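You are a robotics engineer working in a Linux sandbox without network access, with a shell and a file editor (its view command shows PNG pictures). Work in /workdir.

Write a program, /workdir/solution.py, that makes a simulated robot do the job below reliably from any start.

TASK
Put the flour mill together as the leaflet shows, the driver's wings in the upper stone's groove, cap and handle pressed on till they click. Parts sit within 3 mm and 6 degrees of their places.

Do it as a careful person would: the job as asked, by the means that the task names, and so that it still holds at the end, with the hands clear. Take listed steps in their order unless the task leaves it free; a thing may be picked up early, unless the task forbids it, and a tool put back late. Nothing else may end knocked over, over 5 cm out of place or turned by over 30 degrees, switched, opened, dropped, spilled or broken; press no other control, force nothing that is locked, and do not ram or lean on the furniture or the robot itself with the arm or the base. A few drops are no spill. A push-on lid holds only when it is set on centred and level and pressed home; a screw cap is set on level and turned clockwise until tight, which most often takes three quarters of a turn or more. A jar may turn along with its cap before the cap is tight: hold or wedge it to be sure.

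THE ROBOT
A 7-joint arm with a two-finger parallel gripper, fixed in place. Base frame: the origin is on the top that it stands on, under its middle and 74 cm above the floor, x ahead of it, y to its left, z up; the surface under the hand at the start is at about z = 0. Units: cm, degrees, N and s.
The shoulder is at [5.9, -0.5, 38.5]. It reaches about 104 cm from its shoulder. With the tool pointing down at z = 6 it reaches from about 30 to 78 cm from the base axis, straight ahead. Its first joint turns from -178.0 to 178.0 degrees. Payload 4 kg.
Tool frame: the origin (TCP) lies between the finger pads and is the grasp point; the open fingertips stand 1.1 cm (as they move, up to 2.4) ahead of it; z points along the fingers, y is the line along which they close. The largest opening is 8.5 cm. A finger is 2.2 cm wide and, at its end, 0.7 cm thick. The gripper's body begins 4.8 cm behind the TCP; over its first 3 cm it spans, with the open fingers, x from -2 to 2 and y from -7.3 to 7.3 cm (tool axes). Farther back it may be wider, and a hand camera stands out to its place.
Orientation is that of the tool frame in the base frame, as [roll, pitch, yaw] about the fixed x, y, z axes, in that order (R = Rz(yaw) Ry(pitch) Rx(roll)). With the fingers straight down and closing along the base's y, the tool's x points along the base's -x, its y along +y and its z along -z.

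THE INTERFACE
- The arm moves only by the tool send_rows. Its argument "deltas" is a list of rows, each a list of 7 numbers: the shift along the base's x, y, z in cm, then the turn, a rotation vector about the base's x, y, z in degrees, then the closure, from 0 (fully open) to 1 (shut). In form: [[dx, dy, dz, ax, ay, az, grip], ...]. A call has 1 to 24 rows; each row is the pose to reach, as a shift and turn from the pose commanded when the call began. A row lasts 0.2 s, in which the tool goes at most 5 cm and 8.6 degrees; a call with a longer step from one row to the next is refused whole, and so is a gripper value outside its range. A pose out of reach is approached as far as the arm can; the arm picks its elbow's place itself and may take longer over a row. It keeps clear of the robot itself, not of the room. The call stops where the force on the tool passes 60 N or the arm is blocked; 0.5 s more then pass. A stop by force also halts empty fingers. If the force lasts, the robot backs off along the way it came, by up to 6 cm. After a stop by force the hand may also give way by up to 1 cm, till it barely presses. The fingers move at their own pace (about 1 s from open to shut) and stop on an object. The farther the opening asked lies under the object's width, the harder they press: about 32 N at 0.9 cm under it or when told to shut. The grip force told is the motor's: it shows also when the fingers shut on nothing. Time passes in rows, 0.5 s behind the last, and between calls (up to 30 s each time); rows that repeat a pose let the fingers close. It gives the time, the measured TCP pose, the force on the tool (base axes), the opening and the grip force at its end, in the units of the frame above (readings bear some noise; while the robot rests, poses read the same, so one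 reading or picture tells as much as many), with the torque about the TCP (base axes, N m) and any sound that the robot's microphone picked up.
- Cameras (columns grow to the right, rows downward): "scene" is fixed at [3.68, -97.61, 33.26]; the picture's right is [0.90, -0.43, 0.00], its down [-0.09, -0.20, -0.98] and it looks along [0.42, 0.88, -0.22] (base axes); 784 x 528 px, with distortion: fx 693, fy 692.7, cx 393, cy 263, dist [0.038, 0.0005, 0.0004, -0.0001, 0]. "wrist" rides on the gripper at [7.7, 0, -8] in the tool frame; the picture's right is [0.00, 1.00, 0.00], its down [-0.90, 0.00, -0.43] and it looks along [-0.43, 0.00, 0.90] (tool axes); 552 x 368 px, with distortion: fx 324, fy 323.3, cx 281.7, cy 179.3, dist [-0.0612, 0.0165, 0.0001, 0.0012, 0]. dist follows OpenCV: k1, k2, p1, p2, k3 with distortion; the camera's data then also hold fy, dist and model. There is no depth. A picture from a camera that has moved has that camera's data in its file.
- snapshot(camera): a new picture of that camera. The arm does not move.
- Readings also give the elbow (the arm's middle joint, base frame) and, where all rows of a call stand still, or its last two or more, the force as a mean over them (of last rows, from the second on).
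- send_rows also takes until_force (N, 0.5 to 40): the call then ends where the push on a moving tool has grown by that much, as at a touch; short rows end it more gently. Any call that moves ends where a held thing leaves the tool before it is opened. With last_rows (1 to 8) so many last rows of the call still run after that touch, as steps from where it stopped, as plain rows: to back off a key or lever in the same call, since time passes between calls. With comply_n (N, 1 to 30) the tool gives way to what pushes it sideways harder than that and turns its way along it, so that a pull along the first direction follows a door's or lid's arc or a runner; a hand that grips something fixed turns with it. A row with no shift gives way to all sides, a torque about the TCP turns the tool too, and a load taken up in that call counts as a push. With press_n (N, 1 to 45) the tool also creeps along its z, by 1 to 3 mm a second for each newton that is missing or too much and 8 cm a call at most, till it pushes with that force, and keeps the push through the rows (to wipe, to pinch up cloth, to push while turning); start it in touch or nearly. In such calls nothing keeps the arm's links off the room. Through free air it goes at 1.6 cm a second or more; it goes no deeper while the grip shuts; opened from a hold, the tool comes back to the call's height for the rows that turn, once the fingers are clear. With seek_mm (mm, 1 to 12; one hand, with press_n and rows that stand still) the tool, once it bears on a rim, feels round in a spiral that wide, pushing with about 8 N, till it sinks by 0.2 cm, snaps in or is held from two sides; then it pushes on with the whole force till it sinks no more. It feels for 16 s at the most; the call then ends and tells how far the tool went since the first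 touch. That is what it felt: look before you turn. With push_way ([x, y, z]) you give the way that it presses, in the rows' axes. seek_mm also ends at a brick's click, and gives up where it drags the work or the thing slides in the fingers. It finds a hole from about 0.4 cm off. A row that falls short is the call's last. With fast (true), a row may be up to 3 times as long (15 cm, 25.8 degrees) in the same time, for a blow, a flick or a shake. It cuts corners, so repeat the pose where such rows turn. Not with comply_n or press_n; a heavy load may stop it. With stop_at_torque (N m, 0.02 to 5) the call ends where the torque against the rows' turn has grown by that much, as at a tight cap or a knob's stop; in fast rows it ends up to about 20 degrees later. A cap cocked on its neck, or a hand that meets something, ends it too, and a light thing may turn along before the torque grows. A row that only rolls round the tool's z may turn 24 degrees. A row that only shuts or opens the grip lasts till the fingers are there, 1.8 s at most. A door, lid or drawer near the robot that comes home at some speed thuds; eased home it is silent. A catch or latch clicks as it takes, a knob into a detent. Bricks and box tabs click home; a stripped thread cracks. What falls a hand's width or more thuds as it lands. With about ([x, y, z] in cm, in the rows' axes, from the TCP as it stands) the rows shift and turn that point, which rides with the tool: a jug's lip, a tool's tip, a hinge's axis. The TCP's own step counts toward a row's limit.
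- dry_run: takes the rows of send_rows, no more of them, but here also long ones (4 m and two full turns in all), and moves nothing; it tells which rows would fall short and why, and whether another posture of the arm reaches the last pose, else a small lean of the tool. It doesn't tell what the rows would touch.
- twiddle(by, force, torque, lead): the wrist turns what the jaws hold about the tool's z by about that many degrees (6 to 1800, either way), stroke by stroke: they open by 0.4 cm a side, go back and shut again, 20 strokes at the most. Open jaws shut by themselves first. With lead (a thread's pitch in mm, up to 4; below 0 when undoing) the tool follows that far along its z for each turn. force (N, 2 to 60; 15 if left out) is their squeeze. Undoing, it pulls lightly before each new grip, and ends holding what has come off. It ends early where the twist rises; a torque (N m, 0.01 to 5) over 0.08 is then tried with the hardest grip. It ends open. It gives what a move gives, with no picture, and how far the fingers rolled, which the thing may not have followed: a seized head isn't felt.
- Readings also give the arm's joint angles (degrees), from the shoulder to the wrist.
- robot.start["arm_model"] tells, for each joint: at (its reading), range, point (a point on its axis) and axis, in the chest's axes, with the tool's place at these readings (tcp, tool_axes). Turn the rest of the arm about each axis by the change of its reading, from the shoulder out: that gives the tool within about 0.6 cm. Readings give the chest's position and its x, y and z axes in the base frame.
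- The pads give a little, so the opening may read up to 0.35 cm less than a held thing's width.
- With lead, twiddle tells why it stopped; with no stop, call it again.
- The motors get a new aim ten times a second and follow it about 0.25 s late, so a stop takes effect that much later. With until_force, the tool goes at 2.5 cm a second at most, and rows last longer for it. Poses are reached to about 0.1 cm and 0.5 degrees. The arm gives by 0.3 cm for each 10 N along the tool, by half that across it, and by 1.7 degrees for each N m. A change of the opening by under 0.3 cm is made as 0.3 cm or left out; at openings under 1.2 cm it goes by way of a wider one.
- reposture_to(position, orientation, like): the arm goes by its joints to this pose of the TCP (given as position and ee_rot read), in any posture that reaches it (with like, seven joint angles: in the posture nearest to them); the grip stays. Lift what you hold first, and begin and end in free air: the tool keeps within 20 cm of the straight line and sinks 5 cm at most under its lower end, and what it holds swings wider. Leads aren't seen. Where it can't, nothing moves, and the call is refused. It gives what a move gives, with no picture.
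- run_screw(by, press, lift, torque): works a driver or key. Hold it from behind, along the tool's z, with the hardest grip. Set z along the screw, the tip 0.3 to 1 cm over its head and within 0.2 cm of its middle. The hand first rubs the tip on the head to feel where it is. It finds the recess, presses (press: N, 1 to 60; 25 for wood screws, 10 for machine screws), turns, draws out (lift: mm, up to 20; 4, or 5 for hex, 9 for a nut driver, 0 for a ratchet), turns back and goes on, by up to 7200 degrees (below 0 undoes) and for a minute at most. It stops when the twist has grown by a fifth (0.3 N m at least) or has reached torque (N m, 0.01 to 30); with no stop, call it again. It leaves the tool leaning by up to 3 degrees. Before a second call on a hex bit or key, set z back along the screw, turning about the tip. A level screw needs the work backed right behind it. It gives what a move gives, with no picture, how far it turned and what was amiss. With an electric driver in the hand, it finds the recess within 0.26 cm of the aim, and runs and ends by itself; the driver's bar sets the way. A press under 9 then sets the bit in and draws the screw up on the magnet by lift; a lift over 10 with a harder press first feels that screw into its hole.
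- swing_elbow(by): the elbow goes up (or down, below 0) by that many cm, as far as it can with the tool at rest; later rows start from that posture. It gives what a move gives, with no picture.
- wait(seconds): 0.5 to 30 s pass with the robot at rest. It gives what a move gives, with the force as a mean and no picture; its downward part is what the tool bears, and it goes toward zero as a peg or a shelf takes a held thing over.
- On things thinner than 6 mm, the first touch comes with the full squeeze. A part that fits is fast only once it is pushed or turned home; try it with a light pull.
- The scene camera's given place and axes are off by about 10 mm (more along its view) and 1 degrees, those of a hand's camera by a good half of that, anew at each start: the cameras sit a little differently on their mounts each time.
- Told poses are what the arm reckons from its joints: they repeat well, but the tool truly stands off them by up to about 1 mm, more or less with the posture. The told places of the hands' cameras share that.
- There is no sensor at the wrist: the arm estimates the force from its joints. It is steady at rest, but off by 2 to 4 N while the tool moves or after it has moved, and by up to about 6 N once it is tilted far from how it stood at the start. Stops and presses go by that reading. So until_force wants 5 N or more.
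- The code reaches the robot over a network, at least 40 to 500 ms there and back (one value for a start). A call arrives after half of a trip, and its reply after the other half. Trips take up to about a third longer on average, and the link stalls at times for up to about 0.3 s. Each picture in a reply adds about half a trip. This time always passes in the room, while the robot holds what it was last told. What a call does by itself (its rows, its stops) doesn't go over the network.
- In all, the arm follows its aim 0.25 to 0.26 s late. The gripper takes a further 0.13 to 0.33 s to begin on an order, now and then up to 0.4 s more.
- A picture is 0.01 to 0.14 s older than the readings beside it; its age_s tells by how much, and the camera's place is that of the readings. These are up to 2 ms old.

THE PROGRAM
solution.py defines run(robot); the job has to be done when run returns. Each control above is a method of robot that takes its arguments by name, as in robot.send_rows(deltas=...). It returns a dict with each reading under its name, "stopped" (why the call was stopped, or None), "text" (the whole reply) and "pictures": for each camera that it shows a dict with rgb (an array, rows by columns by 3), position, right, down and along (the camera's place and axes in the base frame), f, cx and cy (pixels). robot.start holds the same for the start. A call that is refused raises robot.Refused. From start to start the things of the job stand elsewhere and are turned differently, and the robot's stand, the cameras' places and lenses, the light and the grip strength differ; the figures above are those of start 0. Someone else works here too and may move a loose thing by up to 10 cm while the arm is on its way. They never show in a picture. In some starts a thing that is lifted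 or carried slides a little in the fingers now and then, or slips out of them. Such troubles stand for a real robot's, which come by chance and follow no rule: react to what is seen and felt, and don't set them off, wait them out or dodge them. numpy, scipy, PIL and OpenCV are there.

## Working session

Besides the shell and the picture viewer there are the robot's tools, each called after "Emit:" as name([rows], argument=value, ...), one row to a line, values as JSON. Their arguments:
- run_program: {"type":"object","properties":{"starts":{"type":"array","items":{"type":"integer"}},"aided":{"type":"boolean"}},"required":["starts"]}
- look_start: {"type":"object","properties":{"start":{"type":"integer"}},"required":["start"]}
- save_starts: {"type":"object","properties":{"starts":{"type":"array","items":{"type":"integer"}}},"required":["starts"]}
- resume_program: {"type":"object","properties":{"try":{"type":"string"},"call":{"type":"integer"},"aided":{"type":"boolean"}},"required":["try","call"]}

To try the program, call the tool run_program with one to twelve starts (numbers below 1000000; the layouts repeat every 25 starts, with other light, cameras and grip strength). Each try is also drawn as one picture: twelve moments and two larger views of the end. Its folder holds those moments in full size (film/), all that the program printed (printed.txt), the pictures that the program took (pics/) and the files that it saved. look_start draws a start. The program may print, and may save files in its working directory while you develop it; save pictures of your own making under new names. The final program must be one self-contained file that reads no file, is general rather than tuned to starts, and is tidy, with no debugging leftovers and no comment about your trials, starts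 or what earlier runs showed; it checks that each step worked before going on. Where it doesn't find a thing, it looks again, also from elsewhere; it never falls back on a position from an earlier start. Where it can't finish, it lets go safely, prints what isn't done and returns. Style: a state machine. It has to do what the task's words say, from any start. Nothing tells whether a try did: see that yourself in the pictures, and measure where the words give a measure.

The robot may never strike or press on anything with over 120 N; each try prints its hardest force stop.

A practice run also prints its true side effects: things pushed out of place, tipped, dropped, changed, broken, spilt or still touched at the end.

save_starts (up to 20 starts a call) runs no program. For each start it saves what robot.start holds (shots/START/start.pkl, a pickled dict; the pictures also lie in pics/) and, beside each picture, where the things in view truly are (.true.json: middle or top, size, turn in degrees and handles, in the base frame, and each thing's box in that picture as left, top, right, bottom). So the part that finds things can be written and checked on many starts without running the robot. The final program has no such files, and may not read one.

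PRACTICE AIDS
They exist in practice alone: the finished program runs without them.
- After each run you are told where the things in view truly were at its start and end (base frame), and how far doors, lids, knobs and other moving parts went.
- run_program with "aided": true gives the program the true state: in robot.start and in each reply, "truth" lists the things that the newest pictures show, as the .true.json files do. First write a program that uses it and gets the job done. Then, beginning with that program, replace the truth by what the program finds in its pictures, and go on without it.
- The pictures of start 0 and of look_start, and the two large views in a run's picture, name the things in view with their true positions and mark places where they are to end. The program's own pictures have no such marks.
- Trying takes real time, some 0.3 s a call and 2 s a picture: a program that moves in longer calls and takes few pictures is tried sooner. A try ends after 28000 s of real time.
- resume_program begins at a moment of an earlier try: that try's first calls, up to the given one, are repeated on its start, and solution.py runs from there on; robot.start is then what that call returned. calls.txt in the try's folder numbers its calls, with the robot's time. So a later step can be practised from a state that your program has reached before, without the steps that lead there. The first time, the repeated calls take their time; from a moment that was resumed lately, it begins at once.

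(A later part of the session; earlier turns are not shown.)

```bash
cd /workdir && cat src/n_job.py
```

```text
# ----------------------------------------------------------------------------
# The job, as a state machine
# ----------------------------------------------------------------------------

# seat: the part's pose in the mill's frame. entry: how far from the seat it first meets anything.
# guide: the part that it has to line up with there. bed: the part that it lines up with in the end.
# short: how far from the seat the fingers take it. snug: within that of the seat, a touch means that it is on.
# finish: the state that brings it home once it is let go. way: the side from which it comes.
Step = namedtuple("Step", "name seat entry guide bed short snug finish way", defaults=(0.0, 0.35, "check", Z))
SPINDLE_FOOT = 4.0
SPINDLE_TIP = SPINDLE_FOOT + SPINDLE_LENGTH


def threaded(name, height, guide, bed, **more):
    return Step(name, shift(z=height), SPINDLE_TIP - height, guide, bed, **more)


STEPS = [
    Step("bed stone", shift(z=DECK), BUSH_TOP - DECK, "housing", "housing"),
    Step("runner stone", shift(z=DECK + STONE), 0.0, "housing", "housing"),
    Step("spindle", shift(z=SPINDLE_FOOT), DECK + 2 * STONE - SPINDLE_FOOT, "housing", "housing", snug=2.6),
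    threaded("driver", 9.8, "spindle", "runner stone"),
    threaded("spring", 12.2, "spindle", "driver"),
    threaded("hoop", DECK, "housing", "runner stone", short=2.2, snug=4.7, finish="rock"),
    threaded("hopper", 11.0, "hoop", "hoop"),
    threaded("bar", 14.9, "spindle", "hopper"),
    threaded("crank", 16.6, "spindle", "bar"),
    threaded("cap", 18.2, "spindle", "spindle", snug=0.8, finish="click"),
    Step("handle", shift(PIN_AT, 0, 17.4), PIN_TOP - 0.8, "crank", "crank", snug=0.8, finish="click"),
    Step("drawer", shift(0, FRONT, SILL), 7.8, "housing", "housing", short=2.9, snug=3.5, finish="shut", way=-Y),
]
HOVER, SLIDE, TOUCH = 1.3, 2.0, 7.0
MOST_SETBACKS, MOST_PECKS, MOST_PUSHES, MOST_NUDGES, MOST_PARKS = 12, 24, 24, 3, 4


class Job(Scout):
    """Each state is a method that does one thing, checks it, and names the next state."""

    def __init__(self, robot):
        super().__init__(robot)
        self.step, self.done = STEPS[0], []
        self.setbacks, self.trouble, self.shunned = 0, None, []
        self.nudges, self.parks = Counter(), Counter()
        self.clicks_before, self.mill_in_doubt = 0, False
        self.grip = self.source = self.target = self.as_gripped = None
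        self.parking = False
        self.turned, self.drop, self.way_out = np.eye(4), 0.0, Z

    @property
    def next_look(self):
        return "inspect" if self.step.name in self.done else "check"

    @property
    def clicked(self):
        return self.arm.clicks > self.clicks_before

    @property
    def entry(self):
        return 0.0 if self.parking else self.step.entry

    @property
    def way(self):
        return Z if self.parking else self.world.at["housing"][:3, :3] @ self.step.way

    @property
    def overreach(self):
        """By how much a stone lay farther out than the shoulder lifts it with ease."""
        return max(stance(self.source.tool)[1] - 86, 0) * self.step.name.endswith("stone")

    def run(self, state="start"):
        while state != "end":
            dbg("==", state, self.step.name); checkpoint(self, state)  #dbg
            try:
                state = getattr(self, state)()
            except Exception as trouble:
                dbg("!! setback", state, trouble if isinstance(trouble, Setback) else "CRASH " + __import__("traceback").format_exc())  #dbg
                self.setbacks, self.trouble = self.setbacks + 1, f"{self.step.name}: {trouble}"
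                state = "recover" if self.setbacks <= MOST_SETBACKS else "give_up"

    def count_setback(self):
        """Notes a setback that the state itself has an answer to."""
        self.setbacks += 1
        if self.setbacks > MOST_SETBACKS:
            raise Setback("it has been tried too often")

    def mill_frame(self, name):
        """The mill's frame as a seated part has it: moved to that part's axis at its top, and turned with it."""
        housing, part = self.world.at["housing"], PARTS[name]
        local = inverse(housing) @ self.world.at[name]
        top = apply(local, (0, 0, part.shape.corners[:, 2].max()))
        return housing @ shift(*top[:2]) @ turn(z=wrap(heading(local[:3, 0]), part.period) if part.period else 0)

    def track(self, height):
        """The pose of the part on its way down, at a height over its seat."""
        if self.parking:
            return raised(self.target.at, height)
        step = self.step
        high = step.entry - 1.9
        low = max(high - 1.5, 0.3 * high)
        share = np.interp(height, (low, high), (0, 1)) if high > 0 else 1
        frame = between(self.mill_frame(step.bed), self.mill_frame(step.guide), share)
        return pose(self.way * height + Z * min(height / 10, 0.2) * (1 - self.way[2])) @ frame @ step.seat @ self.turned

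    def height(self):
        """How far the held part is over its seat."""
        return (self.arm.tool @ self.in_hand - self.track(0))[:3, 3] @ self.way

    def on_mill(self, at):
        """Whether a part at this pose is over the place where it belongs."""
        seat = self.world.at["housing"] @ self.step.seat
        return np.linalg.norm(at[:2, 3] - seat[:2, 3]) < 2.5 and at[2, 3] > seat[2, 3] - 1.5

    def holding(self):
        return abs(self.arm.opening - self.grip.width) < max(0.25, 0.15 * self.grip.width)

    def must_hold(self):
        if not self.holding():
            raise Setback("it is not in the fingers")

    def start(self):
        self.survey(20 * (self.setbacks % 3) - 60 * (self.setbacks % 3 == 2))
        return "locate"

    def locate(self):
        if len(self.done) >= LIMIT: return "end"  #dbg
        self.passed_over = ("housing", *self.done)
        if self.mill_in_doubt:
            self.find_mill()
        if len(self.done) == len(STEPS):
            return "inspect"
        self.step = STEPS[len(self.done)]
        name, enough = self.step.name, SURE - 0.04 if self.setbacks > 1 else FOUND
        if not (name in self.world.at and self.measure(name) > enough or self.find(name)):
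            raise Setback("it is not to be seen")
        return "plan"

    def move_mill(self, to):
        """Notes a new pose of the housing. What is on it goes along."""
        move = to @ inverse(self.world.at["housing"])
        for name in ("housing", *self.done):
            self.world.at[name] = move @ self.world.at[name]

    def find_mill(self):
        before = self.world.at["housing"]
        found = self.measure("housing") > FOUND or self.find("housing")
        now, self.world.at["housing"] = self.world.at.get("housing"), before
        if not found:
            raise Setback("the mill is not to be seen")
        self.move_mill(now if now[:3, 0] @ before[:3, 0] > 0 else now @ shift(y=-2.5) @ turn(z=180))
        self.mill_in_doubt = False

    def see_mill(self, views):
        """Makes sure that the mill still stands where it stood, give or take a little."""
        shape, views = PARTS["housing"].shape, self.screened(views, "housing")
        belief = leeway((0.1, 0.1, 0.01), (0.01, 0.01, 0.3))
        at = fit(shape, self.world.at["housing"], views, belief, (3, 2, 1.5, 1, 1))[0]
        dbg("mill", likeness(shape, at, views), err("housing", at))  #dbg
        if likeness(shape, at, views)[0] < FOUND - 0.1:
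            self.find_mill()
        else:
            self.move_mill(at)

    def mill_has_moved(self, view):
        """Whether a picture that should show the housing fairly well shows it gone from its place."""
        shape, at, views = PARTS["housing"].shape, self.world.at["housing"], self.screened([view], "housing")
        return view.open_to(apply(at, shape.specks)).mean() > 0.22 and not stays(shape, at, views, 10.0, 0.14)

    def plan(self):
        step, self.parking = self.step, False
        self.drop = 0.0 if self.on_mill(self.world.at[step.name]) else step.short
        goal = pose(self.way * self.drop) @ self.world.at["housing"] @ step.seat
        move = plan_move(self.world, step.name, goal, step.entry * self.way[2] + HOVER, self.shunned)
        if move is None:
            return "make_room"
        self.grip, self.source, self.target, self.parking = move
        self.parks[step.name] += self.parking
        if self.parking and self.parks[step.name] > MOST_PARKS:
            self.shunned.append(self.grip)
            self.count_setback()
        self.turned, self.drop = (np.eye(4), 0.0) if self.parking else (inverse(goal) @ self.target.at, self.drop)
        dbg("plan", self.grip.cost, self.grip.tool[:3, 3], self.source.cost, stance(self.source.tool), self.source.opening, self.target.cost, stance(self.target.tool), self.target.opening, self.parking)  #dbg
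        return "pick"

    def make_room(self):
        """Where no grip will do, looks at the loose parts next to the wanted one, and sets one of them aside."""
        world, wanted = self.world, self.step.name
        self.count_setback()

        def distance(step):
            shape = PARTS[step.name].shape
            return cloud_gap(world.at[step.name], shape.bounds, apply(world.at[wanted], PARTS[wanted].shape.cloud), 9)

        loose = [step for step in STEPS if step.name in world.at and step.name not in (wanted, "spindle", *self.done)]
        for step in sorted((step for step in loose if distance(step) < 4), key=distance):
            before = distance(step)
            if self.measure(step.name) < FOUND:
                del world.at[step.name]
            if step.name not in world.at or distance(step) > before + 0.5:
                return "plan"
            move = plan_aside(world, step.name)
            if move:
                self.grip, self.source, self.target, self.parking = move
                self.step, self.turned, self.drop = step, np.eye(4), 0.0
                return "pick"
        return "locate"

    def grasp(self, above):
        """Comes down on the part from a height, if it is still where it was seen, and closes the fingers on it."""
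        name, arm, grip = self.step.name, self.arm, self.grip
        shape, at, up = PARTS[name].shape, self.source.at, self.source.way
        self.way_out = up
        self.go(within_reach(pose(up * above) @ self.source.tool))
        arm.open_to(self.source.opening)
        views = self.screened([self.snap()], name)
        at = fit(shape, at, views, leeway((0.1, 0.1, 0.04), (0.3, 0.3, 1)), (3, 2, 1.5, 1, 1))[0]
        dbg("before pick", likeness(shape, at, views), change(self.source.at, at)); show("pick", views, shape, at)  #dbg
        if name not in self.done and not stays(shape, at, views, 10.0, 0.22):
            raise Setback("it has moved")
        tool = at @ grip.tool
        if not (arm.line(pose(up * 3) @ tool, 1.0, until_force=12) and arm.line(tool, 0.3, until_force=9)):
            if apart(arm.tool, tool) > 0.45:
                self.shunned.append(grip)
                raise Setback("the fingers met something")
        arm.open_to(0)
        off = apply(inverse(arm.tool), tool[:3, 3])
        dbg("gripped", arm.opening, grip.width, off)  #dbg
        if not self.holding():
            self.shunned.append(grip)
            raise Setback("the fingers did not close on it")
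        self.held, self.way_out = name, way_up(tool)
        self.in_hand = self.as_gripped = shift(off[0], 0, off[2]) @ inverse(grip.tool)

    def pick(self):
        at = self.source.at
        clear = self.entry + HOVER + SLIDE - (at[2, 3] - self.track(0)[2, 3]) if self.on_mill(at) else 0.0
        self.grasp(max(5.0, clear))
        self.clicks_before = self.arm.clicks
        if self.overreach:
            inward = unit((SHOULDER_AT - at[:3, 3]) * (1, 1, 0))
            self.arm.move_by(Z * 6 + inward * self.overreach, 0.12)
        else:
            self.arm.move_by(way_up(self.source.tool) * max(clear, 6.0 if self.held == "spindle" else 3.5), 0.6)
        if not self.holding():
            self.shunned.append(self.grip)
            raise Setback("it did not come up with the fingers")
        return "carry"

    def see_held(self, earlier=()):
        """Finds how the part sits between the pads, from a new picture and earlier ones. Gives the picture."""
        part, view = PARTS[self.held], self.snap()
        self.must_hold()
        views = [each.taken_from(view.tool) for each in earlier] + self.screened([view], self.held)
        at = find_held(part, view.tool @ self.in_hand, self.grip, views)
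        dbg("held", likeness(part.shape, at, views)[0], change(view.tool @ self.in_hand @ pose(self.grip.centre), at @ pose(self.grip.centre)), err(self.held, at)); show("held", views[-1:], part.shape, at)  #dbg
        self.in_hand = inverse(view.tool) @ at
        return view

    def see_guide(self, views):
        """Sets the place of the guide right, by the pictures that also show the held part."""
        name, world = self.step.guide, self.world
        shape, before = PARTS[name].shape, world.at[name]
        if name == "spindle":
            self.see_spindle(views, 0.3)
        else:
            belief = leeway((0.08, 0.08, 0.02), (0.05, 0.05, 0.3))
            world.at[name] = fit(shape, before, self.screened(views, name), belief, (3, 2, 1.5, 1, 1))[0]
        dbg("guide", likeness(shape, world.at[name], views), change(before @ shift(z=shape.corners[:, 2].max()), world.at[name] @ shift(z=shape.corners[:, 2].max())), err(name, world.at[name])); show("guide", views[-1:], shape, world.at[name])  #dbg

    def see_spindle(self, views, lean):
        """Finds how the seated spindle leans and is turned."""
        shape, at = PARTS["spindle"].shape, self.world.at["spindle"]
        views, belief = self.screened(views, "spindle"), leeway((0.02, 0.02, 0.03), (lean, lean, 3 * lean))
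        starts = [nudged(at, np.r_[0, 0, 0, step]) for step in lattice(1.5 * lean, 1.0)]
        fits = [fit(shape, start, views, belief, (3, 2, 1.5, 1, 1), STILL[0], at)[0] for start in starts]
        self.world.at["spindle"] = max(fits, key=lambda at: likeness(shape, at, views)[0])

    def carry(self):
        self.go(within_reach(raised(self.track(self.entry + HOVER), SLIDE) @ inverse(self.in_hand)), 3.0)
        return "align"

    def align(self):
        views = [self.see_held()]
        if not (self.parking or self.setbacks) and self.mill_has_moved(views[0]):
            return "put_back"
        for _ in range(3):
            self.arm.line(self.track(self.entry + HOVER) @ inverse(self.in_hand), 0.5)
            before = self.in_hand
            views = [views[-1], self.see_held(views[-1:])]
            if apart(before, self.in_hand) < 0.3:
                break
        if not self.parking:
            self.see_guide(views)
        self.arm.line(self.track(self.entry + 0.7) @ inverse(self.in_hand), 0.3, until_force=TOUCH)
        return "insert"

    def descend(self, down_to, aside):
        """Lowers the held part along its track, a little aside of it, till it touches. False if it did."""
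< truncated lines 300-350 >
...self.way[2], 0.2)]
            self.arm.move_by(self.way * 0.35, 0.35)
            self.arm.line(nudged(self.track(caught + 0.35), aside) @ inverse(self.in_hand), 0.3)
        if caught < min(SLIDE, self.entry - 1.0):
            self.descend(-1.0, np.zeros(6))
            return "release"
        raise Setback("it does not go in")

    def let_go(self):
        arm, name = self.arm, self.held
        self.world.at[name] = arm.tool @ self.in_hand
        arm.open_to(self.target.opening)
        self.held = None
        self.way_out = self.target.way
        arm.move_by(self.way_out * max(5.0, self.entry * self.way[2] + 1.0), 0.8)
        arm.open_to(FULL_OPENING)

    def release(self):
        self.let_go()
        return "locate" if self.parking else self.step.finish

    def put_back(self):
        """Frees the hand, so as to look for the mill afresh."""
        self.target, self.parking, self.drop, self.mill_in_doubt = self.source, True, 0.0, True
        self.count_setback()
        return "carry"

    def proud(self):
        """How far from its seat the part is thought to be."""
        return (self.world.at[self.step.name] - self.track(0))[:3, 3] @ self.way

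    def best_pushers(self, choices, opening):
        """Of several sets of tool poses, given in the frame of the seated part, the set that suits the arm best."""
        home, cloud, spin = self.track(0), self.world.cloud(self.step.name), self.arm.stance()[5]

        def cost(tool):
            cramped = max(1.0 - self.world.room(tool, opening, cloud), 0)
            return effort(tool) + 10 * cramped + abs(stance(tool)[5] - spin) / 200

        return min(([home @ each for each in choice] for choice in choices), key=lambda tools: sum(map(cost, tools)))

    def rock(self):
        """Works the snug hoop down over the stones, with the open fingertips on one side and the other in turn."""
        arm, on_rim = self.arm, shift(3.5, 0, 5.4) @ turn(y=25) @ shift(-1.1, 0, fingertip(FULL_OPENING))
        tools = self.best_pushers([[turn(z=yaw + side) @ on_rim @ turn(z=side + spin) @ DOWN for side in (0, 180)]
                                   for yaw in range(0, 180, 15) for spin in (0, 180)], FULL_OPENING)
        sides, gains, lead = [self.proud()] * 2, [1.0, 1.0], 1.0
        for k in range(MOST_PUSHES):
            side = k % 2
            self.go(raised(tools[side], max(sides) + 1.4))
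            arm.line(raised(tools[side], max(min(sides) - lead, -1.1)), 0.3, until_force=36)
            height = (arm.tool - tools[side])[2, 3]
            dbg("  rock", height, arm.force)  #dbg
            gains[side], sides[side] = sides[side] - height, height
            lead += 0.2 * (gains[side] < 0.4)
            arm.move_by(Z * 2.5, 0.8)
            self.world.at["hoop"] = self.track(max(*sides, 0))
            if height < -0.5 or max(gains) < 0.15 and (max(sides) < 0.2 or lead > 2.2):
                break
        return "check"

    def level(self):
        """Presses a cocked hoop down at the highest point of its rim, with the shut fingertips."""
        arm, at = self.arm, inverse(self.track(0)) @ self.world.at["hoop"]
        uphill = unit(Z - at[:3, 2] * at[2, 2])
        x, y, z = apply(at, (0, 0, 5.4)) + 5.6 * uphill
        on_rim = shift(x, y, 5.4) @ turn(z=heading(uphill)) @ shift(0.35, 0, fingertip(0))
        tool, = self.best_pushers([[on_rim @ turn(z=side) @ DOWN] for side in (0, 180)], 0)
        arm.open_to(0)
        self.go(raised(tool, z - 4.0))
        arm.line(raised(tool, max(z - 8.0, -0.5)), 0.2, until_force=36)
        dbg("  level", z - 5.4, (arm.tool - tool)[2, 3], arm.force)  #dbg
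        arm.move_by(Z * 6, 0.8)
        arm.open_to(FULL_OPENING)
        return "check"

    def click(self):
        """Presses the part home with the shut fingertips, harder each time, till it clicks."""
        arm, top = self.arm, PARTS[self.step.name].shape.corners[:, 2].max()
        tool, = self.best_pushers([[shift(z=top + fingertip(0)) @ turn(z=yaw) @ DOWN] for yaw in range(0, 360, 15)], 0)
        arm.open_to(0)
        self.go(raised(tool, self.proud() + 1.4))
        arm.line(raised(tool, -1.0), 0.2, until_force=TOUCH)
        dbg("  touch", (arm.tool - tool)[2, 3], arm.force, arm.clicks)  #dbg
        for force in (9, 13, 17, 21, 26, 31, 38, 45):
            if not self.clicked:
                arm.follow([arm.aim] * 6, press_n=force)
                dbg("  press", force, (arm.tool - tool)[2, 3], arm.force, arm.clicks)  #dbg
        self.world.at[self.step.name] = self.track(max((arm.tool - tool)[2, 3], 0))
        arm.move_by(Z * 5, 0.8)
        arm.open_to(FULL_OPENING)
        return "check"

    def shut(self):
        """Pushes the drawer in by its knob, with the side of the shut fingers."""
        arm = self.arm
        tool, = self.best_pushers([[shift(0, -3.4, 0.7) @ turn(x=lean) @ turn(z=yaw) @ DOWN @ shift(z=-fingertip(0))]
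                                   for lean in (0, 10, 20) for yaw in (-90, 90)], 0)
        arm.open_to(0)
        self.go(pose(self.way * (self.proud() + 1.6)) @ tool)
        arm.line(pose(self.way * -0.8) @ tool, 0.2, until_force=TOUCH)
        dbg("  touch", (arm.tool - tool)[:3, 3] @ self.way, arm.force, arm.clicks)  #dbg
        self.world.at["drawer"] = self.track(max((arm.tool - tool)[:3, 3] @ self.way, 0))
        arm.move_by(self.way * 2, 0.8)
        arm.move_by(Z * 6)
        arm.open_to(FULL_OPENING)
        return self.next_look

    def see_placed(self, views, left_at):
        """The best match for a part that may be home, or stuck on its way there, or cocked: likeness and pose."""
        shape, moves = PARTS[self.step.name].shape, lattice(0.6, 0.15)

        def best_fit(poses, starts):
            guesses = []
            for at in poses:
                scores = likeness(shape, at, views, moves, 0.1)
                guesses.append((scores.max(), pose(moves[scores.argmax()]) @ at))
            fits = [fit(shape, at, views, leeway(0.3, 3), (3, 2, 2, 1.5, 1.5, 1, 1))[0]
                    for at in starts + [at for _, at in leading(guesses, 3)]]
            return max(((likeness(shape, at, views)[0], at) for at in fits), key=score_of)

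        level = best_fit(map(self.track, np.arange(0, self.entry + 1, 0.4)), [left_at, self.track(0)])
        if self.step.finish != "rock" or level[0] > 0.4 and apart(level[1], self.track(0)) < 0.3:
            return level
        cocked = best_fit([nudged(self.track(height), np.r_[0, 0, 0, tip], apply(self.track(0), (0, 0, 3.4)))
                           for tip in lattice(3.2, 1.0) * 6
                           for height in np.arange(np.linalg.norm(tip) / 12, self.step.snug, 0.4)], [])
        return cocked if cocked[0] > level[0] + 0.02 else level

    def check(self):
        """Looks whether the part sits in its place."""
        name, world = self.step.name, self.world
        shape, left_at = PARTS[name].shape, world.at[name]
        world.at[name] = self.track(0)
        centre = apply(world.at[name], shape.middle)
        if "spindle" in self.done + [name] and name != "drawer":
            centre = (centre + apply(world.at["spindle"], (0, 0, SPINDLE_LENGTH))) / 2
        views = self.look(centre, 22, 38, 3, name)
        self.see_mill(views)
        score, at = self.see_placed(self.screened(views, name), left_at)
        world.at[name] = at
        if "spindle" in self.done + [name]:
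            self.see_spindle(views, 1.0)
            dbg("spindle", change(np.eye(4), inverse(world.at["housing"]) @ world.at["spindle"]), err("spindle", world.at["spindle"]))  #dbg
        dbg("check", score, self.misfit(self.step), err(name, at)); show("check", views, shape, at, [(PARTS["spindle"].shape, world.at["spindle"])])  #dbg
        if score < FOUND - 0.08:
            self.count_setback()
            world.at[name] = left_at
            if not self.find(name):
                world.at[name] = left_at
                raise Setback("it is not to be seen")
            return "plan"
        return self.verdict()

    def verdict(self):
        """Says how to go on from where the part was just seen."""
        step = self.step
        aside, height = self.misfit(step)
        if step.finish == "click":
            home = self.clicked
        else:
            home = height < 0.35 and aside < (0.2 if step.finish == "shut" else 1.3)
        if not home:
            self.count_setback()
            beside = np.linalg.norm((self.track(self.proud()) - self.world.at[step.name])[:3, 3])
            if step.finish == "check" or beside > 1.2 + (step.finish == "rock") or self.proud() > step.snug:
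                return "plan"
            return "level" if step.finish == "rock" and angle(self.world.at["hoop"][:3, 2], Z) > 4 else step.finish
        if step.name == "runner stone" and self.wants_nudge(step):
            return "straighten"
        self.done.append(step.name)
        self.setbacks, self.shunned = 0, []
        self.world.pile = DECK + STONE * min(len(self.done), 2)
        return "locate"

    def true_place(self, step, at):
        """Of the poses in which a part is in its place, the nearest to a pose."""
        seat, period = self.world.at["housing"] @ step.seat, PARTS[step.name].period
        yaw = heading((inverse(seat) @ at)[:3, 0])
        return seat @ turn(z=yaw - wrap(yaw, period) if period else yaw)

    def misfit(self, step):
        """How far any point of a part is beside its place, and how far above or below."""
        at, corners = self.world.at[step.name], PARTS[step.name].shape.corners
        off = apply(at, corners) - apply(self.true_place(step, at), corners)
        return np.array([np.linalg.norm(off[:, :2], axis=1).max(), np.abs(off[:, 2]).max()])

    def wants_nudge(self, step):
        return self.misfit(step)[0] > 0.22 and self.nudges[step.name] < MOST_NUDGES

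    def straighten(self):
        """Pinches a part that is on but out of true, and slides it to its place."""
        step, world = self.step, self.world
        self.nudges[step.name] += 1
        site = Site(world, PARTS[step.name], world.at[step.name], world.cloud(step.name))
        _, self.grip, self.source, self.target = best_move(site, site, self.shunned)
        if self.grip is None:
            return self.next_look
        dbg("plan", self.grip.cost, self.grip.tool[:3, 3], self.source.cost, stance(self.source.tool), self.source.opening)  #dbg
        self.grasp(5.0)
        self.see_held()
        at = self.arm.tool @ self.in_hand
        move = change(at, self.true_place(step, at)) * (1, 1, 0, 0, 0, 1)
        self.arm.line(nudged(self.arm.tool, move, at[:3, 3]), 0.1, until_force=TOUCH)
        dbg("nudged", move, self.arm.force, self.arm.stopped)  #dbg
        self.let_go()
        return self.next_look

    def inspect(self):
        """Looks the whole mill over, and has what is out of true set right."""
        world, steps = self.world, {step.name: step for step in STEPS}
        views = self.look(apply(world.at["housing"], (1.5, -1.5, 13)), 27, 35, 3)
        views += self.look(apply(world.at["housing"], (0, FRONT, 6)), 26, 40, 1, "drawer")
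        self.see_mill(views)
        astray = []
        for name in ("hoop", "hopper", "bar", "crank", "cap", "handle", "drawer"):
            shape, seen = PARTS[name].shape, self.screened(views, name)
            at = self.mill_frame("crank") @ steps[name].seat if name in ("cap", "handle") else world.at[name]
            at = best_turn(shape, at, seen, 12) if name in ("bar", "crank") else at
            world.at[name] = fit(shape, at, seen, leeway(0.3, (1, 1, 3)), (3, 2, 2, 1.5, 1.5, 1, 1))[0]
            dbg("inspect", name, likeness(shape, world.at[name], seen), self.misfit(steps[name]), err(name, world.at[name]))  #dbg
            if self.misfit(steps[name]).max() > 0.5 or likeness(shape, world.at[name], seen)[0] < 0.12:
                astray.append(name)
        show("inspect", views, PARTS["hopper"].shape + PARTS["housing"].shape.moved(shift(z=-11)), world.at["hopper"], [(PARTS[n].shape, world.at[n]) for n in ("bar", "crank", "cap", "handle", "drawer")])  #dbg
        for name, state in (("bar", "straighten"), ("cap", "straighten"), ("handle", "straighten"), ("drawer", "shut")):
            if self.wants_nudge(steps[name]):
                self.step = steps[name]
                self.nudges[name] += state == "shut"
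                return state
        print("Not quite in place: " + ", ".join(astray) if astray else "The mill is put together.")
        return "end"

    def lift_clear(self):
        """Takes the held part back out the way it went in."""
        if self.way[2] < 0.5 and self.height() < self.entry + 0.5:
            self.arm.line(self.track(self.entry + HOVER) @ inverse(self.in_hand), 0.6, until_force=15)
        self.arm.move_by(Z * np.clip(self.entry + HOVER + SLIDE - self.height(), 2, 16), 0.6, until_force=15)

    def back_off(self):
        """Gets the empty fingers clear of whatever they were at."""
        arm = self.arm
        if self.grip and arm.opening < FULL_OPENING - 0.5:
            arm.open_to(max(arm.opening, min(self.grip.width + 0.8, FULL_OPENING)))
            arm.move_by(self.way_out * 6, 0.8, until_force=15)
        arm.open_to(FULL_OPENING)

    def recover(self):
        """Gets the hand clear after a setback, and goes on from what it has or has not in its fingers."""
        if self.world.unseen_below:
            return "start"
        at = self.arm.tool @ self.in_hand if self.held else None
        if self.held and self.holding():
            if not self.parking and self.on_mill(at) and -0.7 < self.height() < self.step.snug:
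                return "release"
            self.lift_clear()
            go_on = self.parking or self.setbacks % 2 or self.on_mill(self.source.at) or self.overreach
            return "carry" if go_on else "put_back"
        self.held = None
        self.back_off()
        if at is None:
            at = self.world.at.get(self.step.name)
        else:
            self.world.at[self.step.name] = raised(at, self.world.ledge(at[None, :3, 3])[0] - at[2, 3])
        return "check" if at is not None and self.on_mill(at) and self.step.name not in self.done else "locate"

    def give_up(self):
        """Sets down what it holds, gets clear, and tells what is left."""
        with suppress(Exception):
            if self.held and self.holding():
                with suppress(Setback):
                    self.lift_clear()
                    self.go(raised(self.source.at, self.entry + HOVER) @ inverse(self.in_hand), 3.0)
                self.arm.move_by(Z * (1 - self.arm.tool[2, 3]), 0.4, until_force=TOUCH)
                self.let_go()
            self.back_off()
        left = ", ".join(step.name for step in STEPS[len(self.done):]) or "the last look over the mill"
        print(f"Not done: {left} ({self.trouble}).")
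        return "end"


def run(robot):
    return dev_run(robot)  #dbg
    Job(robot).run()
```

```bash
cd /workdir && sed -n 296,356p src/n_job.py; cat dev/rec.py; cat dev/sm.sh dev/lg.sh
```

```text
        return "insert"

    def descend(self, down_to, aside):
        """Lowers the held part along its track, a little aside of it, till it touches. False if it did."""
        start = self.height()
        heights = np.linspace(start, down_to, 2 + int(abs(start - down_to) / 0.14))[1:]
        fading = np.clip((heights + 1) / start, 0, 1) if start > 1 else np.ones(len(heights))
        poses = [nudged(self.track(height), aside * share) for height, share in zip(heights, fading)]
        free = self.arm.follow([at @ inverse(self.in_hand) for at in poses], until_force=TOUCH)
        dbg("  descend", free, self.height(), aside, self.arm.force, self.arm.clicks)  #dbg
        self.must_hold()
        return free

    def feel_for_seat(self, aside):
        """Lowers the held part till it touches, even if it has not slid in the fingers as it seemed to."""
        tool = self.arm.tool
        slid = max((tool @ self.as_gripped - tool @ self.in_hand)[:3, 3] @ self.way, 0)
        if self.descend(-1.0 - slid, aside):
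            self.see_held()
            if self.height() < -0.7 and not self.parking:
                raise Setback("it finds nothing to rest on")
        elif self.height() < -0.35:
            self.in_hand = inverse(self.arm.tool) @ pose(-self.way * self.height()) @ self.arm.tool @ self.in_hand

    def rub(self):
        """Slides and turns the caught part to and fro under a light push, so that it can drop in."""
        at, phases = self.track(self.height() - 0.15), np.linspace(0, 2 * math.pi, 72)
        across = self.mill_frame(self.step.bed)[:3, 1]
        self.arm.follow([nudged(at, np.r_[across * 0.18 * math.sin(phase), Z * 2.5 * math.sin(6 * phase)])
                         @ inverse(self.in_hand) for phase in phases], until_force=15)

    def insert(self):
        """Lowers the part to its seat. Where it catches, lifts it a hair and tries again beside that place."""
        aside, pecks, caught, snug = np.zeros(6), 0, math.inf, 0.35 if self.parking else self.step.snug
        for _ in range(MOST_PECKS):
            if self.drop:
                self.descend(self.drop, aside)
            else:
                self.feel_for_seat(aside)
            if self.height() < max(snug, self.drop + 0.2):
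                return "release"
            if self.height() < caught - 0.4:
                pecks = 0
            if pecks % 8 == 0:
                self.see_held()
                if self.height() < snug or self.parking:
                    return "release"
            caught, pecks = self.height(), pecks + 1
            if self.held == "driver" and caught < 1.1 and pecks % 2:
                aside = np.zeros(6)
                self.rub()
                continue
            spread = (0.12 if caught > self.entry - 0.5 or self.held == "spindle" else 0.06) * math.sqrt(pecks)
            aside = np.r_[apply(swing(Z, self.way) @ turn(z=137.5 * pecks), (spread, 0, 0)),
                          Z * (0, 1, -1)[pecks % 3] * min(pecks / 2, 5) * max(self.way[2], 0.2)]
            self.arm.move_by(self.way * 0.35, 0.35)
            self.arm.line(nudged(self.track(caught + 0.35), aside) @ inverse(self.in_hand), 0.3)
        if caught < min(SLIDE, self.entry - 1.0):
            self.descend(-1.0, np.zeros(6))
            return "release"
        raise Setback("it does not go in")

import pickle, time, os
TN={'housing':'flour mill housing','bed stone':'bed stone','runner stone':'runner stone','hoop':'wooden hoop','hopper':'hopper','driver':'winged driver','bar':'bearing bar','crank':'mill crank','cap':'spindle cap','handle':'crank handle','spring':'short spring','spindle':'spindle','drawer':'flour drawer','leaflet':'flour mill leaflet','board1':'hopper board','board2':'millstone board'}
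class Rec:
    """dev proxy: logs calls, keeps pictures with readings"""
    def __init__(s,robot,n=0):
        s._r=robot; s.start=robot.start; s.Refused=robot.Refused; s.n=n; s.last=robot.start; s.log=open('log.txt','w'); s.tag=''; s.truth={t['name']:t for t in robot.start.get('truth',None) or []}; s.pic=None; s.wall={}
    def __getattr__(s,name):
        f=getattr(s._r,name)
        def call(**kw):
            t0=time.time(); o=f(**kw); s.n+=1; s.wall[name]=s.wall.get(name,0)+time.time()-t0
            for t in o.get('truth',[]) or []: s.truth[t['name']]=t
            if name=='snapshot':
                d={k:v for k,v in s.last.items() if k not in('pictures','truth','text')}; d['pictures']=o['pictures']; d['truth']=o.get('truth'); d['tag']=s.tag
                pickle.dump(d,open(f's{s.n:04d}.pkl','wb')); s.pic=s.n
                s.log.write(f'  [{s.n}] snap\n')
            elif name!='dry_run':
                s.last=o; extra=[l for l in o['text'].split('\n') if l.split(':')[0] not in ('t','position','ee_rot','contact_force','wrist_torque','grip_width','grasp_force','joint angles','elbow','chest position','chest axes',"joints allow a turn about the tool's z of")]
                kk=' '.join(f"{k}={np.round(v,2).tolist()}" if k!='deltas' else f"{len(v)}x{np.round(v[-1],2).tolist()}".replace(' ','') for k,v in kw.items())
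                s.log.write(f"  [{s.n}] {name if name!='send_rows' else ''} {kk} p={o['position']} F={o['contact_force']} w={o['grip_width']} q={[round(a) for a in o['joint angles']]} {o['stopped'] or ''} {extra or ''}\n".replace(', ',','))
            s.log.flush()
            return o
        return call
REC=[None]; VERBOSE=False
np.set_printoptions(precision=2,suppress=True,linewidth=200)
def dbg(*a):
    t=' '.join(str(np.round(x,2)) if isinstance(x,(np.ndarray,float,np.floating)) else str(x) for x in a)
    if REC[0]: REC[0].log.write(t+'\n'); REC[0].log.flush()
    elif VERBOSE: print(t)
def err(n,at):
    if at is None: return 'none'
    c=apply(at,PARTS[n].shape.middle); s=f"at {c.round(2)} yaw {heading(at[:3,0]):.1f} tilt {angle(at[:3,2],Z):.1f}"
    T=REC[0].truth if REC[0] else {}
    ts=[T[TN[k]] for k in ([n] if n!='board' else ['board1','board2']) if TN[k] in T]
    if ts:
        t=min(ts,key=lambda t:np.linalg.norm(c-t['centre'])); d=c-t['centre']; p=PARTS[n].period
        if n=='board': d[2]=0
        s+=f" ERR {d.round(2)} y{wrap(heading(at[:3,0])-t['yaw'],p) if p else 0:.1f} t{angle(at[:3,2],Z)-t['tilt']:.0f}"+(' ***' if np.linalg.norm(d)>0.6 else '')
    return s
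def draw(v,items,f=1.0,crop=None,size=330):
    im=np.clip(v.rgb[:,:,::-1],0,255).astype(np.uint8); P=[v.pixels(outline(sh,at,v,4)[0]) for sh,at in items]
    if crop is not None:
        px=np.clip(v.pixels(apply(items[crop][1],items[crop][0].corners)),0,v.size); lo=px.min(0);hi=px.max(0); c=(lo+hi)/2; h=min(max(hi-lo)/2+20,260); s=size/(2*h)
        M=np.array([[s,0,size/2-s*c[0]],[0,s,size/2-s*c[1]]]); im=cv2.warpAffine(im,M,(size,size),flags=cv2.INTER_CUBIC)
    else:
        M=np.array([[f,0,(f-1)/2],[0,f,(f-1)/2]]); im=np.ascontiguousarray(cv2.resize(im,None,fx=f,fy=f,interpolation=cv2.INTER_CUBIC))
    for i,px in enumerate(P):
        for p in px@M[:,:2].T+M[:,2]: cv2.circle(im,tuple(np.round(p*16).astype(int)),11,[(0,255,0),(255,0,255),(255,255,0),(255,0,0)][i%4],-1,cv2.LINE_AA,4)
    return im
def show(tag,views,shape,at,more=()):
    if not REC[0] or at is None: return
    for k,v in enumerate(views):
        im=draw(v,[(shape,at),*more],crop=0,size=400); cv2.putText(im,f'{REC[0].n} {tag}',(3,14),0,0.5,(0,255,255),1); cv2.imwrite(f'o{REC[0].n:04d}_{tag.replace(" ","_")}_{k}.jpg',im)
def checkpoint(job,state):
    REC[0].log.write(f"  [time] {time.strftime('%T')} cpu {time.process_time():.0f} sim {REC[0].last['t']:.0f} "+' '.join(f'{k} {v:.0f}' for k,v in REC[0].wall.items())+'\n')
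    d={k:v for k,v in job.__dict__.items() if k not in('arm','world')}
    for k,v in d.items():
        if isinstance(v,tuple) and hasattr(v,'_fields'): d[k]=('NT',type(v).__name__,tuple(v))
    d['shunned']=[]
    w={k:v for k,v in job.world.__dict__.items() if k!='shapes'}; a={k:v for k,v in job.arm.__dict__.items() if k!='robot'}
    pickle.dump((state,d,w,a,REC[0].truth),open(f'ck{REC[0].n:04d}.pkl','wb'))
def resume(robot):
    state,d,w,a,T=pickle.load(open(f'/workdir/runs/{RESUME[0]}/ck{RESUME[1]:04d}.pkl','rb')); robot.n=RESUME[1]; robot.truth={**T,**robot.truth}
    robot.start={**robot.start,'pictures':{'wrist':dict(position=X,right=X,down=Y,along=Z)}}
    job=Job(robot); job.world.__dict__.update(w); job.arm.__dict__.update(a); job.arm.robot=robot
    for k,v in d.items(): setattr(job,k,globals()[v[1]](*v[2]) if isinstance(v,tuple) and len(v)==3 and v[0]=='NT' else v)
    if 'step' not in d: job.step=STEPS[len(job.done)]
    if 'experiment' in globals(): return experiment(job,state)
    job.run(RESUME[2] if len(RESUME)>2 else state)
def dev_run(robot):
    import traceback
    robot=REC[0]=Rec(robot)
    try:
        if RESUME: resume(robot)
        elif 'dev_main' in globals(): dev_main(robot)
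        else: Job(robot).run()
    except Exception as e:
        dbg('!! CRASH',traceback.format_exc()); print('CRASH',repr(e)[:80])
#!/bin/bash
# usage: sm.sh RUN : setbacks and oddities per start
for d in $(ls -d /workdir/runs/$1* | sort -V); do
  f=$d/log.txt; echo "#### $(basename $d): $(tail -1 $d/printed.txt | cut -c1-50) | $(grep '\[time' $f | tail -1 | cut -c10-)"
  awk '/^== /{st=$2; p=$0; sub(/^== [a-z_]* /,"",p)} /^!!/{sub(/!! setback /,""); print "  "p": "substr($0,1,70)} /\*\*\*/{print "  "substr($0,1,24)"... far from truth"} /^plan.*True$/{print "  "p": parks"} /descend/{n[p]++} /^== straighten/{print "  nudge "p} /^== put_back/{print "  put_back "p} END{s=""; for(k in n) if(n[k]>2) s=s" "k":"n[k]; if(s) print "  pecks"s}' $f | grep -v 'seek leaflet\|seek housing' | uniq -c | sed 's,^ *1 ,,' | head -14
done
#!/bin/bash
# usage: lg.sh RUN [pattern-from] : short log
f=/workdir/runs/$1/log.txt; [ -f $f ] || f=$(ls -d /workdir/runs/$1*|head -1)/log.txt
sed -n "/${2:-.}/,\$p" $f | grep -v '^  \[' | grep -v '^go' | grep -v '^== \(carry\|align\|release\|check\|pick\|plan\)' | sed 's/  */ /g; s/\[ /[/g; s/ \]/]/g' | cut -c1-170
```

```bash
cd /workdir && cat src/k_eyes.py src/h_world.py
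```

```text
# ----------------------------------------------------------------------------
# Moving about and looking
# ----------------------------------------------------------------------------

PLAINEST_FIRST = ("hopper", "bed stone", "runner stone", "bar", "driver", "cap", "drawer", "hoop", "crank", "spring",
                  "handle")


class Setback(Exception):
    """A step did not go as planned."""


class Scout:
    """Takes the hand from place to place, and keeps the world up to date with what its camera sees."""

    def __init__(self, robot):
        self.arm = Arm(robot)
        self.world = World()
        self.mount = self.arm.told_mount
        self.table = np.zeros(4)
        self.held = None
        self.in_hand = None
        self.passed_over = ()

    def load(self):
        return (PARTS[self.held].shape, self.in_hand) if self.held else None

    def way_to(self, goal):
        """The legs of a clear way to a pose, or None. A load stays low for as long as it can."""
        here, there = self.arm.stance(), stance(goal)
        bulk = round(self.arm.opening, 1), self.world.cloud(self.held), self.load()
        first = low_start(self.world, here, there, *bulk) if self.held else []
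        rest = first and route(self.world, first[-1][1], there, *bulk)
        return first + rest if rest else route(self.world, here, there, *bulk)

    def travel(self, goal, pace):
        """Follows a clear way to a pose. False if something stopped it."""
        legs, to_wall = self.way_to(goal), self.world.to_wall
        if legs is None:
            raise Setback("no clear way")
        dbg("go", stance(goal), "over", legs[0][1][2], len(legs))  #dbg
        for a, b, bulge in legs:
            spin = 70 if min(to_wall(elbow_for(from_stance(end))) for end in (a, b)) > 26 else 35
            pieces = math.ceil(abs(b[5] - a[5]) / spin + 1e-6) if np.abs(b - a).max() > 0.02 else 0
            for k in range(pieces):
                if not self.arm.follow(leg(a, b, bulge, pace, k / pieces, 1 / pieces)):
                    return False
                self.arm.lift_elbow(to_wall(self.arm.elbow) < min(18, to_wall(elbow_for(self.arm.aim)) - 4))
        return True

    def untangle(self):
        """Sets the arm's posture right, high over the table and with the wrist nearly straight."""
        arm = self.arm
        dbg("!! untangle", arm.joints)  #dbg
        arm.move_by(Z * max(37 - arm.aim[2, 3], 0), 3.0, until_force=20)
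        bearing, *_, spin = arm.stance()
        neutral = from_stance([np.clip(bearing, -35, 35), 50, 37, 0, -33, np.clip(spin, -120, 120)])
        with suppress(Setback, arm.robot.Refused):
            self.travel(neutral, 3.0)
            if arm.tool[2, 3] > 32:
                arm.reposture(neutral)

    def go(self, goal, pace=4.5):
        """Goes through free air to a pose."""
        if self.arm.stuck or self.arm.tangled() and not self.held:
            self.untangle()
        if not self.travel(goal, pace):
            raise Setback("stopped on the way: " + self.arm.stopped)

    def snap(self):
        view = View(self.arm.picture(), self.arm.tool, self.mount, self.table)
        view.hand = (hand_shape(self.arm.opening), self.arm.tool)
        view.screens = [view.hand]
        return view

    def screened(self, views, *without):
        for view in views:
            view.screens = [view.hand] + self.world.things(self.held, *without)
            if self.held and self.held not in without:
                view.screens.append((PARTS[self.held].shape, view.tool @ self.in_hand))
        return views

    def look(self, target, distance, slant, count, name=None, eyes=()):
        """Pictures of a place from several sides; if a part is named, with little in front of it."""
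        views, eyes, cloud = [], list(eyes), self.world.cloud()
        specks = apply(self.world.at[name], self.world.shapes[name].specks) if name else np.array([target])
        for _ in range(count):
            choices = []
            for cost, tool in viewpoints(self.mount, np.asarray(target), distance, slant, eyes, self.arm.stance()[5]):
                if len(choices) == 25:
                    break
                if self.world.room(tool, FULL_OPENING, cloud) > 2.0:
                    eye, covered = (tool @ self.mount)[:3, 3], np.zeros(len(specks), bool)
                    for shape, at in self.world.things(name):
                        covered |= hidden(shape, apply(inverse(at), eye), apply(inverse(at), specks))
                    choices.append((cost + 5 * covered.mean(), tool))
            choices.sort(key=lambda choice: choice[0])
            goal = next((tool for _, tool in choices[:6] if self.way_to(tool)), None)
            if goal is None:
                return views + (self.look(target, distance + 6, slant, count - len(views), name, eyes)
                                if distance < 70 else [])
            self.go(goal)
            views.append(self.snap())
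            eyes.append(views[-1].eye)
        return views

    def seek(self, name, views, region=True, propped=False):
        """Searches the views for a thing, in a region of the plan. Gives its likeness and pose."""
        part, world = PARTS[name], self.world
        shape, floor = part.shape, world.ground_of(name)
        free = world.free_plan(name, "peg", *self.passed_over) > 1.0
        if name == "board":
            free &= world.floor(SQUARES).reshape(free.shape) == 0
        amount = plan_map(shape.stuff[0], floor(SQUARES, 0.0) + part.sprawl[:, 2].max() / 2, self.screened(views, name))
        allowed = (free | propped) & (world.table > 2) & region
        spots, reach = likely_spots(part, amount, free, allowed, 4), max(3.0, 0.45 * shape.radius)
        if name == "housing":
            spots += likely_spots(Part(bush_shape(), 0), plan_map(STEEL, BUSH_TOP, views), free, allowed, 4)
        hints = self.spindle_hints(views, allowed) if name == "spindle" else []
        score, at = search(part, spots, views, floor, reach, propped, hints)
        if score < FOUND and shape.radius > 10:
            everywhere = SQUARES[(SQUARES % int(1.4 * reach) == 0).all(1) & allowed.ravel()]
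            score, at = max((score, at), search(part, everywhere, views, floor, reach), key=score_of)
        dbg("seek", name, score, err(name, at))  #dbg
        return score, at

    def spindle_hints(self, views, allowed):
        """Likely poses of the spindle, which may stand in its socket or have come to lean at any slant."""
        def is_allowed(points):
            return sample(allowed.astype(np.float32), points[:, None, 1::-1] - PLAN[0, 0, ::-1])[:, 0] > 0.5

        socket, ends = self.world.at.get("socket"), stretches(views)
        hints = [socket @ turn(z=yaw) for yaw in (0, 30, 60) if socket is not None and is_allowed(socket[None, :3, 3])]
        if len(ends):
            known = np.vstack([apply(at, shape.cloud) for shape, at in self.world.things("spindle")])
            strange = is_allowed(ends.mean(1)) & (KDTree(known).query(ends)[0].max(1) > 1.0)
            hints += rod_poses(PARTS["spindle"].shape, ends[strange], views)
        return hints

    def survey(self, aside):
        """Looks round, turned aside by some degrees; learns how the camera sits, and notes where things are."""
        world = self.world = World()
        self.arm.open_to(FULL_OPENING)
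        self.arm.move_by(Z * max(38 - self.arm.tool[2, 3], 0), 4)
        views = []
        for bearing, radius, out in ((45, 42, -10), (35, 54, -28), (0, 54, -28), (-35, 54, -28), (-45, 42, -10),
                                     (0, 40, -5)):
            self.go(from_stance([bearing + aside, radius, 47, 0, out, 0]))
            views.append(self.snap())
        self.table = table_colour(views)
        for view in views:
            view.table = self.table
        world.table = table_top(views)
        region = True
        for name in ("housing", "leaflet"):
            score, at = self.seek(name, views, region)
            if score < FOUND - 0.08:
                raise Setback(f"the {name} is not to be seen")
            world.at[name], region = at, np.linalg.norm(PLAN - at[:2, 3], axis=2) < 45
        world.unseen_below = 17.5
        views += self.calibrate(views)
        self.find_boards(views)
        for board in world.boards:
            eyes = []
            for x, y in ((-7, -7), (7, -7), (7, 7), (-7, 7)):
                views += self.look(apply(board, (x, y, BOARD)), 40, 18, 1, eyes=eyes[-1:])
                eyes.append(views[-1].eye)
        world.table = table_top(self.screened(views))
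        facing = world.at["housing"][:3, 0]
        world.wall = facing, (SQUARES[world.table.ravel() > 0] @ facing[:2]).max()
        dbg("wall", world.wall[1] - world.at["housing"][:3, 3] @ facing)  #dbg
        world.at["leaflet"] = settle(PARTS["leaflet"].shape, world.at["leaflet"], self.screened(views, "leaflet"), 1.5)
        dbg("leaflet", err("leaflet", world.at["leaflet"]))  #dbg
        self.find_boards(views)
        self.find_socket(views)
        for name in 2 * PLAINEST_FIRST:
            if name not in world.at:
                score, at = self.seek(name, views)
                if score > FOUND:
                    world.at[name] = at
        world.unseen_below = 0.0

    def calibrate(self, older):
        """Learns the camera's true place on the hand from close views of the housing, from all round."""
        world, part = self.world, PARTS["housing"]
        views, centre = [], apply(world.at["housing"], (0, -1.25, DECK))
        for distance, slant in ((30, 5), (25, 30), (23, 20), (28, 35), (22, 15), (25, 30), (34, 25)):
            views += self.look(centre, distance, slant, 1, eyes=[view.eye for view in views])
        _, at = search(part, [centre[:2]], self.screened(views, "housing"), world.floor, 2.5)
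        self.mount, (world.at["housing"],) = calibrate([(part.shape, on_table(at))], views, self.mount,
                                                       np.geomspace(10, 1, 20))
        for view in older + views:
            view.mounted(self.mount)
        dbg("mount", change(self.arm.told_mount, self.mount), likeness(part.shape, world.at["housing"], views), err("housing", world.at["housing"]))  #dbg
        return views

    def find_boards(self, views):
        self.world.boards = []
        for _ in range(2):
            score, at = self.seek("board", views)
            if score > FOUND - 0.08:
                self.world.boards.append(settle(PARTS["board"].shape, at, views, 0.5))

    def find_socket(self, views):
        """Finds the corner of a board at which the spindle stands in its socket."""
        shape, moves, guesses = PARTS["spindle"].shape + SOCKET + PEG, lattice(2.4, 0.3), []
        for board, yaw in product(self.world.boards, (0, 90, 180, 270)):
            at = board @ turn(z=yaw) @ SOCKET_AT
            near = clearest(self.screened(views), shape, at, 5)
            scores = likeness(shape, at, near, moves, 0.2)
            guesses.append((scores.max(), pose(moves[scores.argmax()]) @ at))
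        score, at = max(guesses, key=score_of, default=(0, None))
        dbg("socket", np.array([g[0] for g in guesses]), err("spindle", at))  #dbg
        if score > 0.25:
            self.world.at.update(socket=at, peg=at, spindle=at)

    def measure(self, name):
        """Looks closely at a loose part where it is thought to be. Gives how well it matches there."""
        part, world = PARTS[name], self.world
        centre = apply(world.at[name], part.shape.middle)
        if name == "spindle" and world.at[name][2, 2] > 0.9:
            views = self.screened(self.look(centre + 3 * Z, 22, 45, 3, name), name)
            at = max((fit(part.shape, world.at[name] @ turn(z=yaw), views, leeway((0.15, 0.15, 0.1), (2, 2, 20)),
                          about=np.zeros(3))[0] for yaw in (0, 22, 45, 67)),
                     key=lambda at: likeness(part.shape, at, views)[0])
            score = likeness(part.shape, at, views)[0]
        else:
            views = self.screened(self.look(centre, 16 + 1.2 * part.shape.radius, 28, 3, name), name)
            floor = world.ground_of(name)
            score, at = search(part, [centre[:2]], views, floor, 2.0, name != "housing", [world.at[name]])
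            if at is not None:
                score, at = polish(part.shape, at, views, floor)
        dbg("measure", name, score, err(name, at)); show(f"measure {name}", views, part.shape, at)  #dbg
        if score > FOUND:
            world.at[name] = at
        return score

    def find(self, name):
        """Looks for a part that is not where it was thought to be: round about there, then all over the table."""
        world = self.world
        last, best = world.at.pop(name, None), (FOUND, None)
        grid = SQUARES[(SQUARES % 28 == 0).all(1) & (world.table.ravel() > 0)]
        grid = grid[np.abs(np.linalg.norm(grid - SHOULDER_AT[:2], axis=1) - 60) < 42]
        rounds = [(sorted(grid, key=heading), 1, world.table > -1)]
        if last is not None:
            rounds.insert(0, ([last[:2, 3]], 3, np.linalg.norm(PLAN - last[:2, 3], axis=2) < 20))
            world.keep_out = apply(last, PARTS[name].shape.cloud)
        for places, count, region in rounds:
            views = [view for x, y in places for view in self.look((x, y, 2.0), 38, 20, count)]
            for _ in range(3):
                score, at = self.seek(name, views, region, name != "housing")
                if score < FOUND - 0.1:
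                    break
                world.at[name] = at
                best = max(best, (self.measure(name), world.at.pop(name)), key=score_of)
                if best[0] > SURE - 0.04:
                    break
                region = region & (np.linalg.norm(PLAN - apply(at, PARTS[name].shape.middle)[:2], axis=2) > 4)
            if best[0] > SURE - 0.04:
                break
        if best[1] is not None:
            world.at[name], world.keep_out = best[1], world.keep_out[:0]
        return best[1] is not None


# ----------------------------------------------------------------------------
# What is known to be where, and how much room that leaves the hand
# ----------------------------------------------------------------------------

class World:
    def __init__(self):
        self.shapes = {name: part.shape for name, part in PARTS.items()}
        self.shapes.update(stand=ROBOT_STAND, socket=SOCKET, peg=PEG)
        self.at = {"stand": np.eye(4)}
        self.boards = []
        self.keep_out = np.zeros((0, 3))
        self.table = np.zeros(PLAN.shape[:2])
        self.unseen_below = 27.0
        self.pile = DECK
        self.wall = (X, math.inf)

    def things(self, *without):
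        return [(self.shapes[name], at) for name, at in self.at.items() if name not in without]

    def cloud(self, *without):
        return np.vstack([apply(at, shape.cloud) for shape, at in self.things(*without)] + [self.keep_out])

    def floor(self, points, margin=0.0):
        """The height of the table or board under each point."""
        height = np.zeros(len(points))
        for board in self.boards:
            local = (points[:, :2] - board[:2, 3]) @ board[:2, :2]
            height[(np.abs(local) < np.array([14, 15]) + margin).all(1)] = BOARD
        return height

    def ledge(self, points, margin=0.0):
        """The height of the floor, or of the mill, on which a loose thing would lie at each point."""
        height = self.floor(points, margin)
        if "housing" in self.at:
            local = (points[:, :2] - self.at["housing"][:2, 3]) @ self.at["housing"][:2, :2]
            height[(np.abs(local + (0, 1.25)) < np.array([8.5, 8.25]) + margin).all(1)] = DECK
            height[np.linalg.norm(local, axis=1) < 5 + margin] = self.pile
        return height

    def ground_of(self, name):
        """The heights on which a thing may lie, as a function like ledge."""
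        return self.ledge if self.shapes[name].radius < 10 else lambda points, margin: np.zeros(len(points))

    def height_over_floor(self, points):
        return (points[:, 2] - np.maximum(self.floor(points, 0.4), self.unseen_below)).min()

    def to_wall(self, points):
        facing, wall = self.wall
        return wall - np.max(points @ facing)

    def free_plan(self, *without):
        """For each square of the plan, how far it is from the things."""
        free = np.ones(PLAN.shape[:2], np.uint8)
        for shape, at in self.things(*without):
            squares = np.round(apply(at, shape.corners)[:, 1::-1] - PLAN[0, 0, ::-1]).astype(np.int32)
            cv2.fillConvexPoly(free, cv2.convexHull(squares), 0)
        return cv2.distanceTransform(free, cv2.DIST_L2, 3)

    def gap(self, frame, boxes, cloud):
        """How near boxes that ride with a frame come to the floor or to a cloud of points."""
        corners = apply(frame, corners_of(boxes))
        return min(cloud_gap(frame, boxes, cloud), self.height_over_floor(corners), self.to_wall(corners))

    def room(self, tool, opening, cloud, held=None):
        """The least gap that the hand, and a thing held at a pose in the tool's frame, leave."""
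        gaps = [self.gap(tool, finger_boxes(opening), cloud), self.gap(tool, BODY_BOXES, cloud) - 0.2,
                self.to_wall(elbow_for(tool)) - 9.0]
        if held:
            shape, in_hand = held
            gaps.append(self.gap(tool @ in_hand, shape.bounds, cloud))
        return min(gaps)
```

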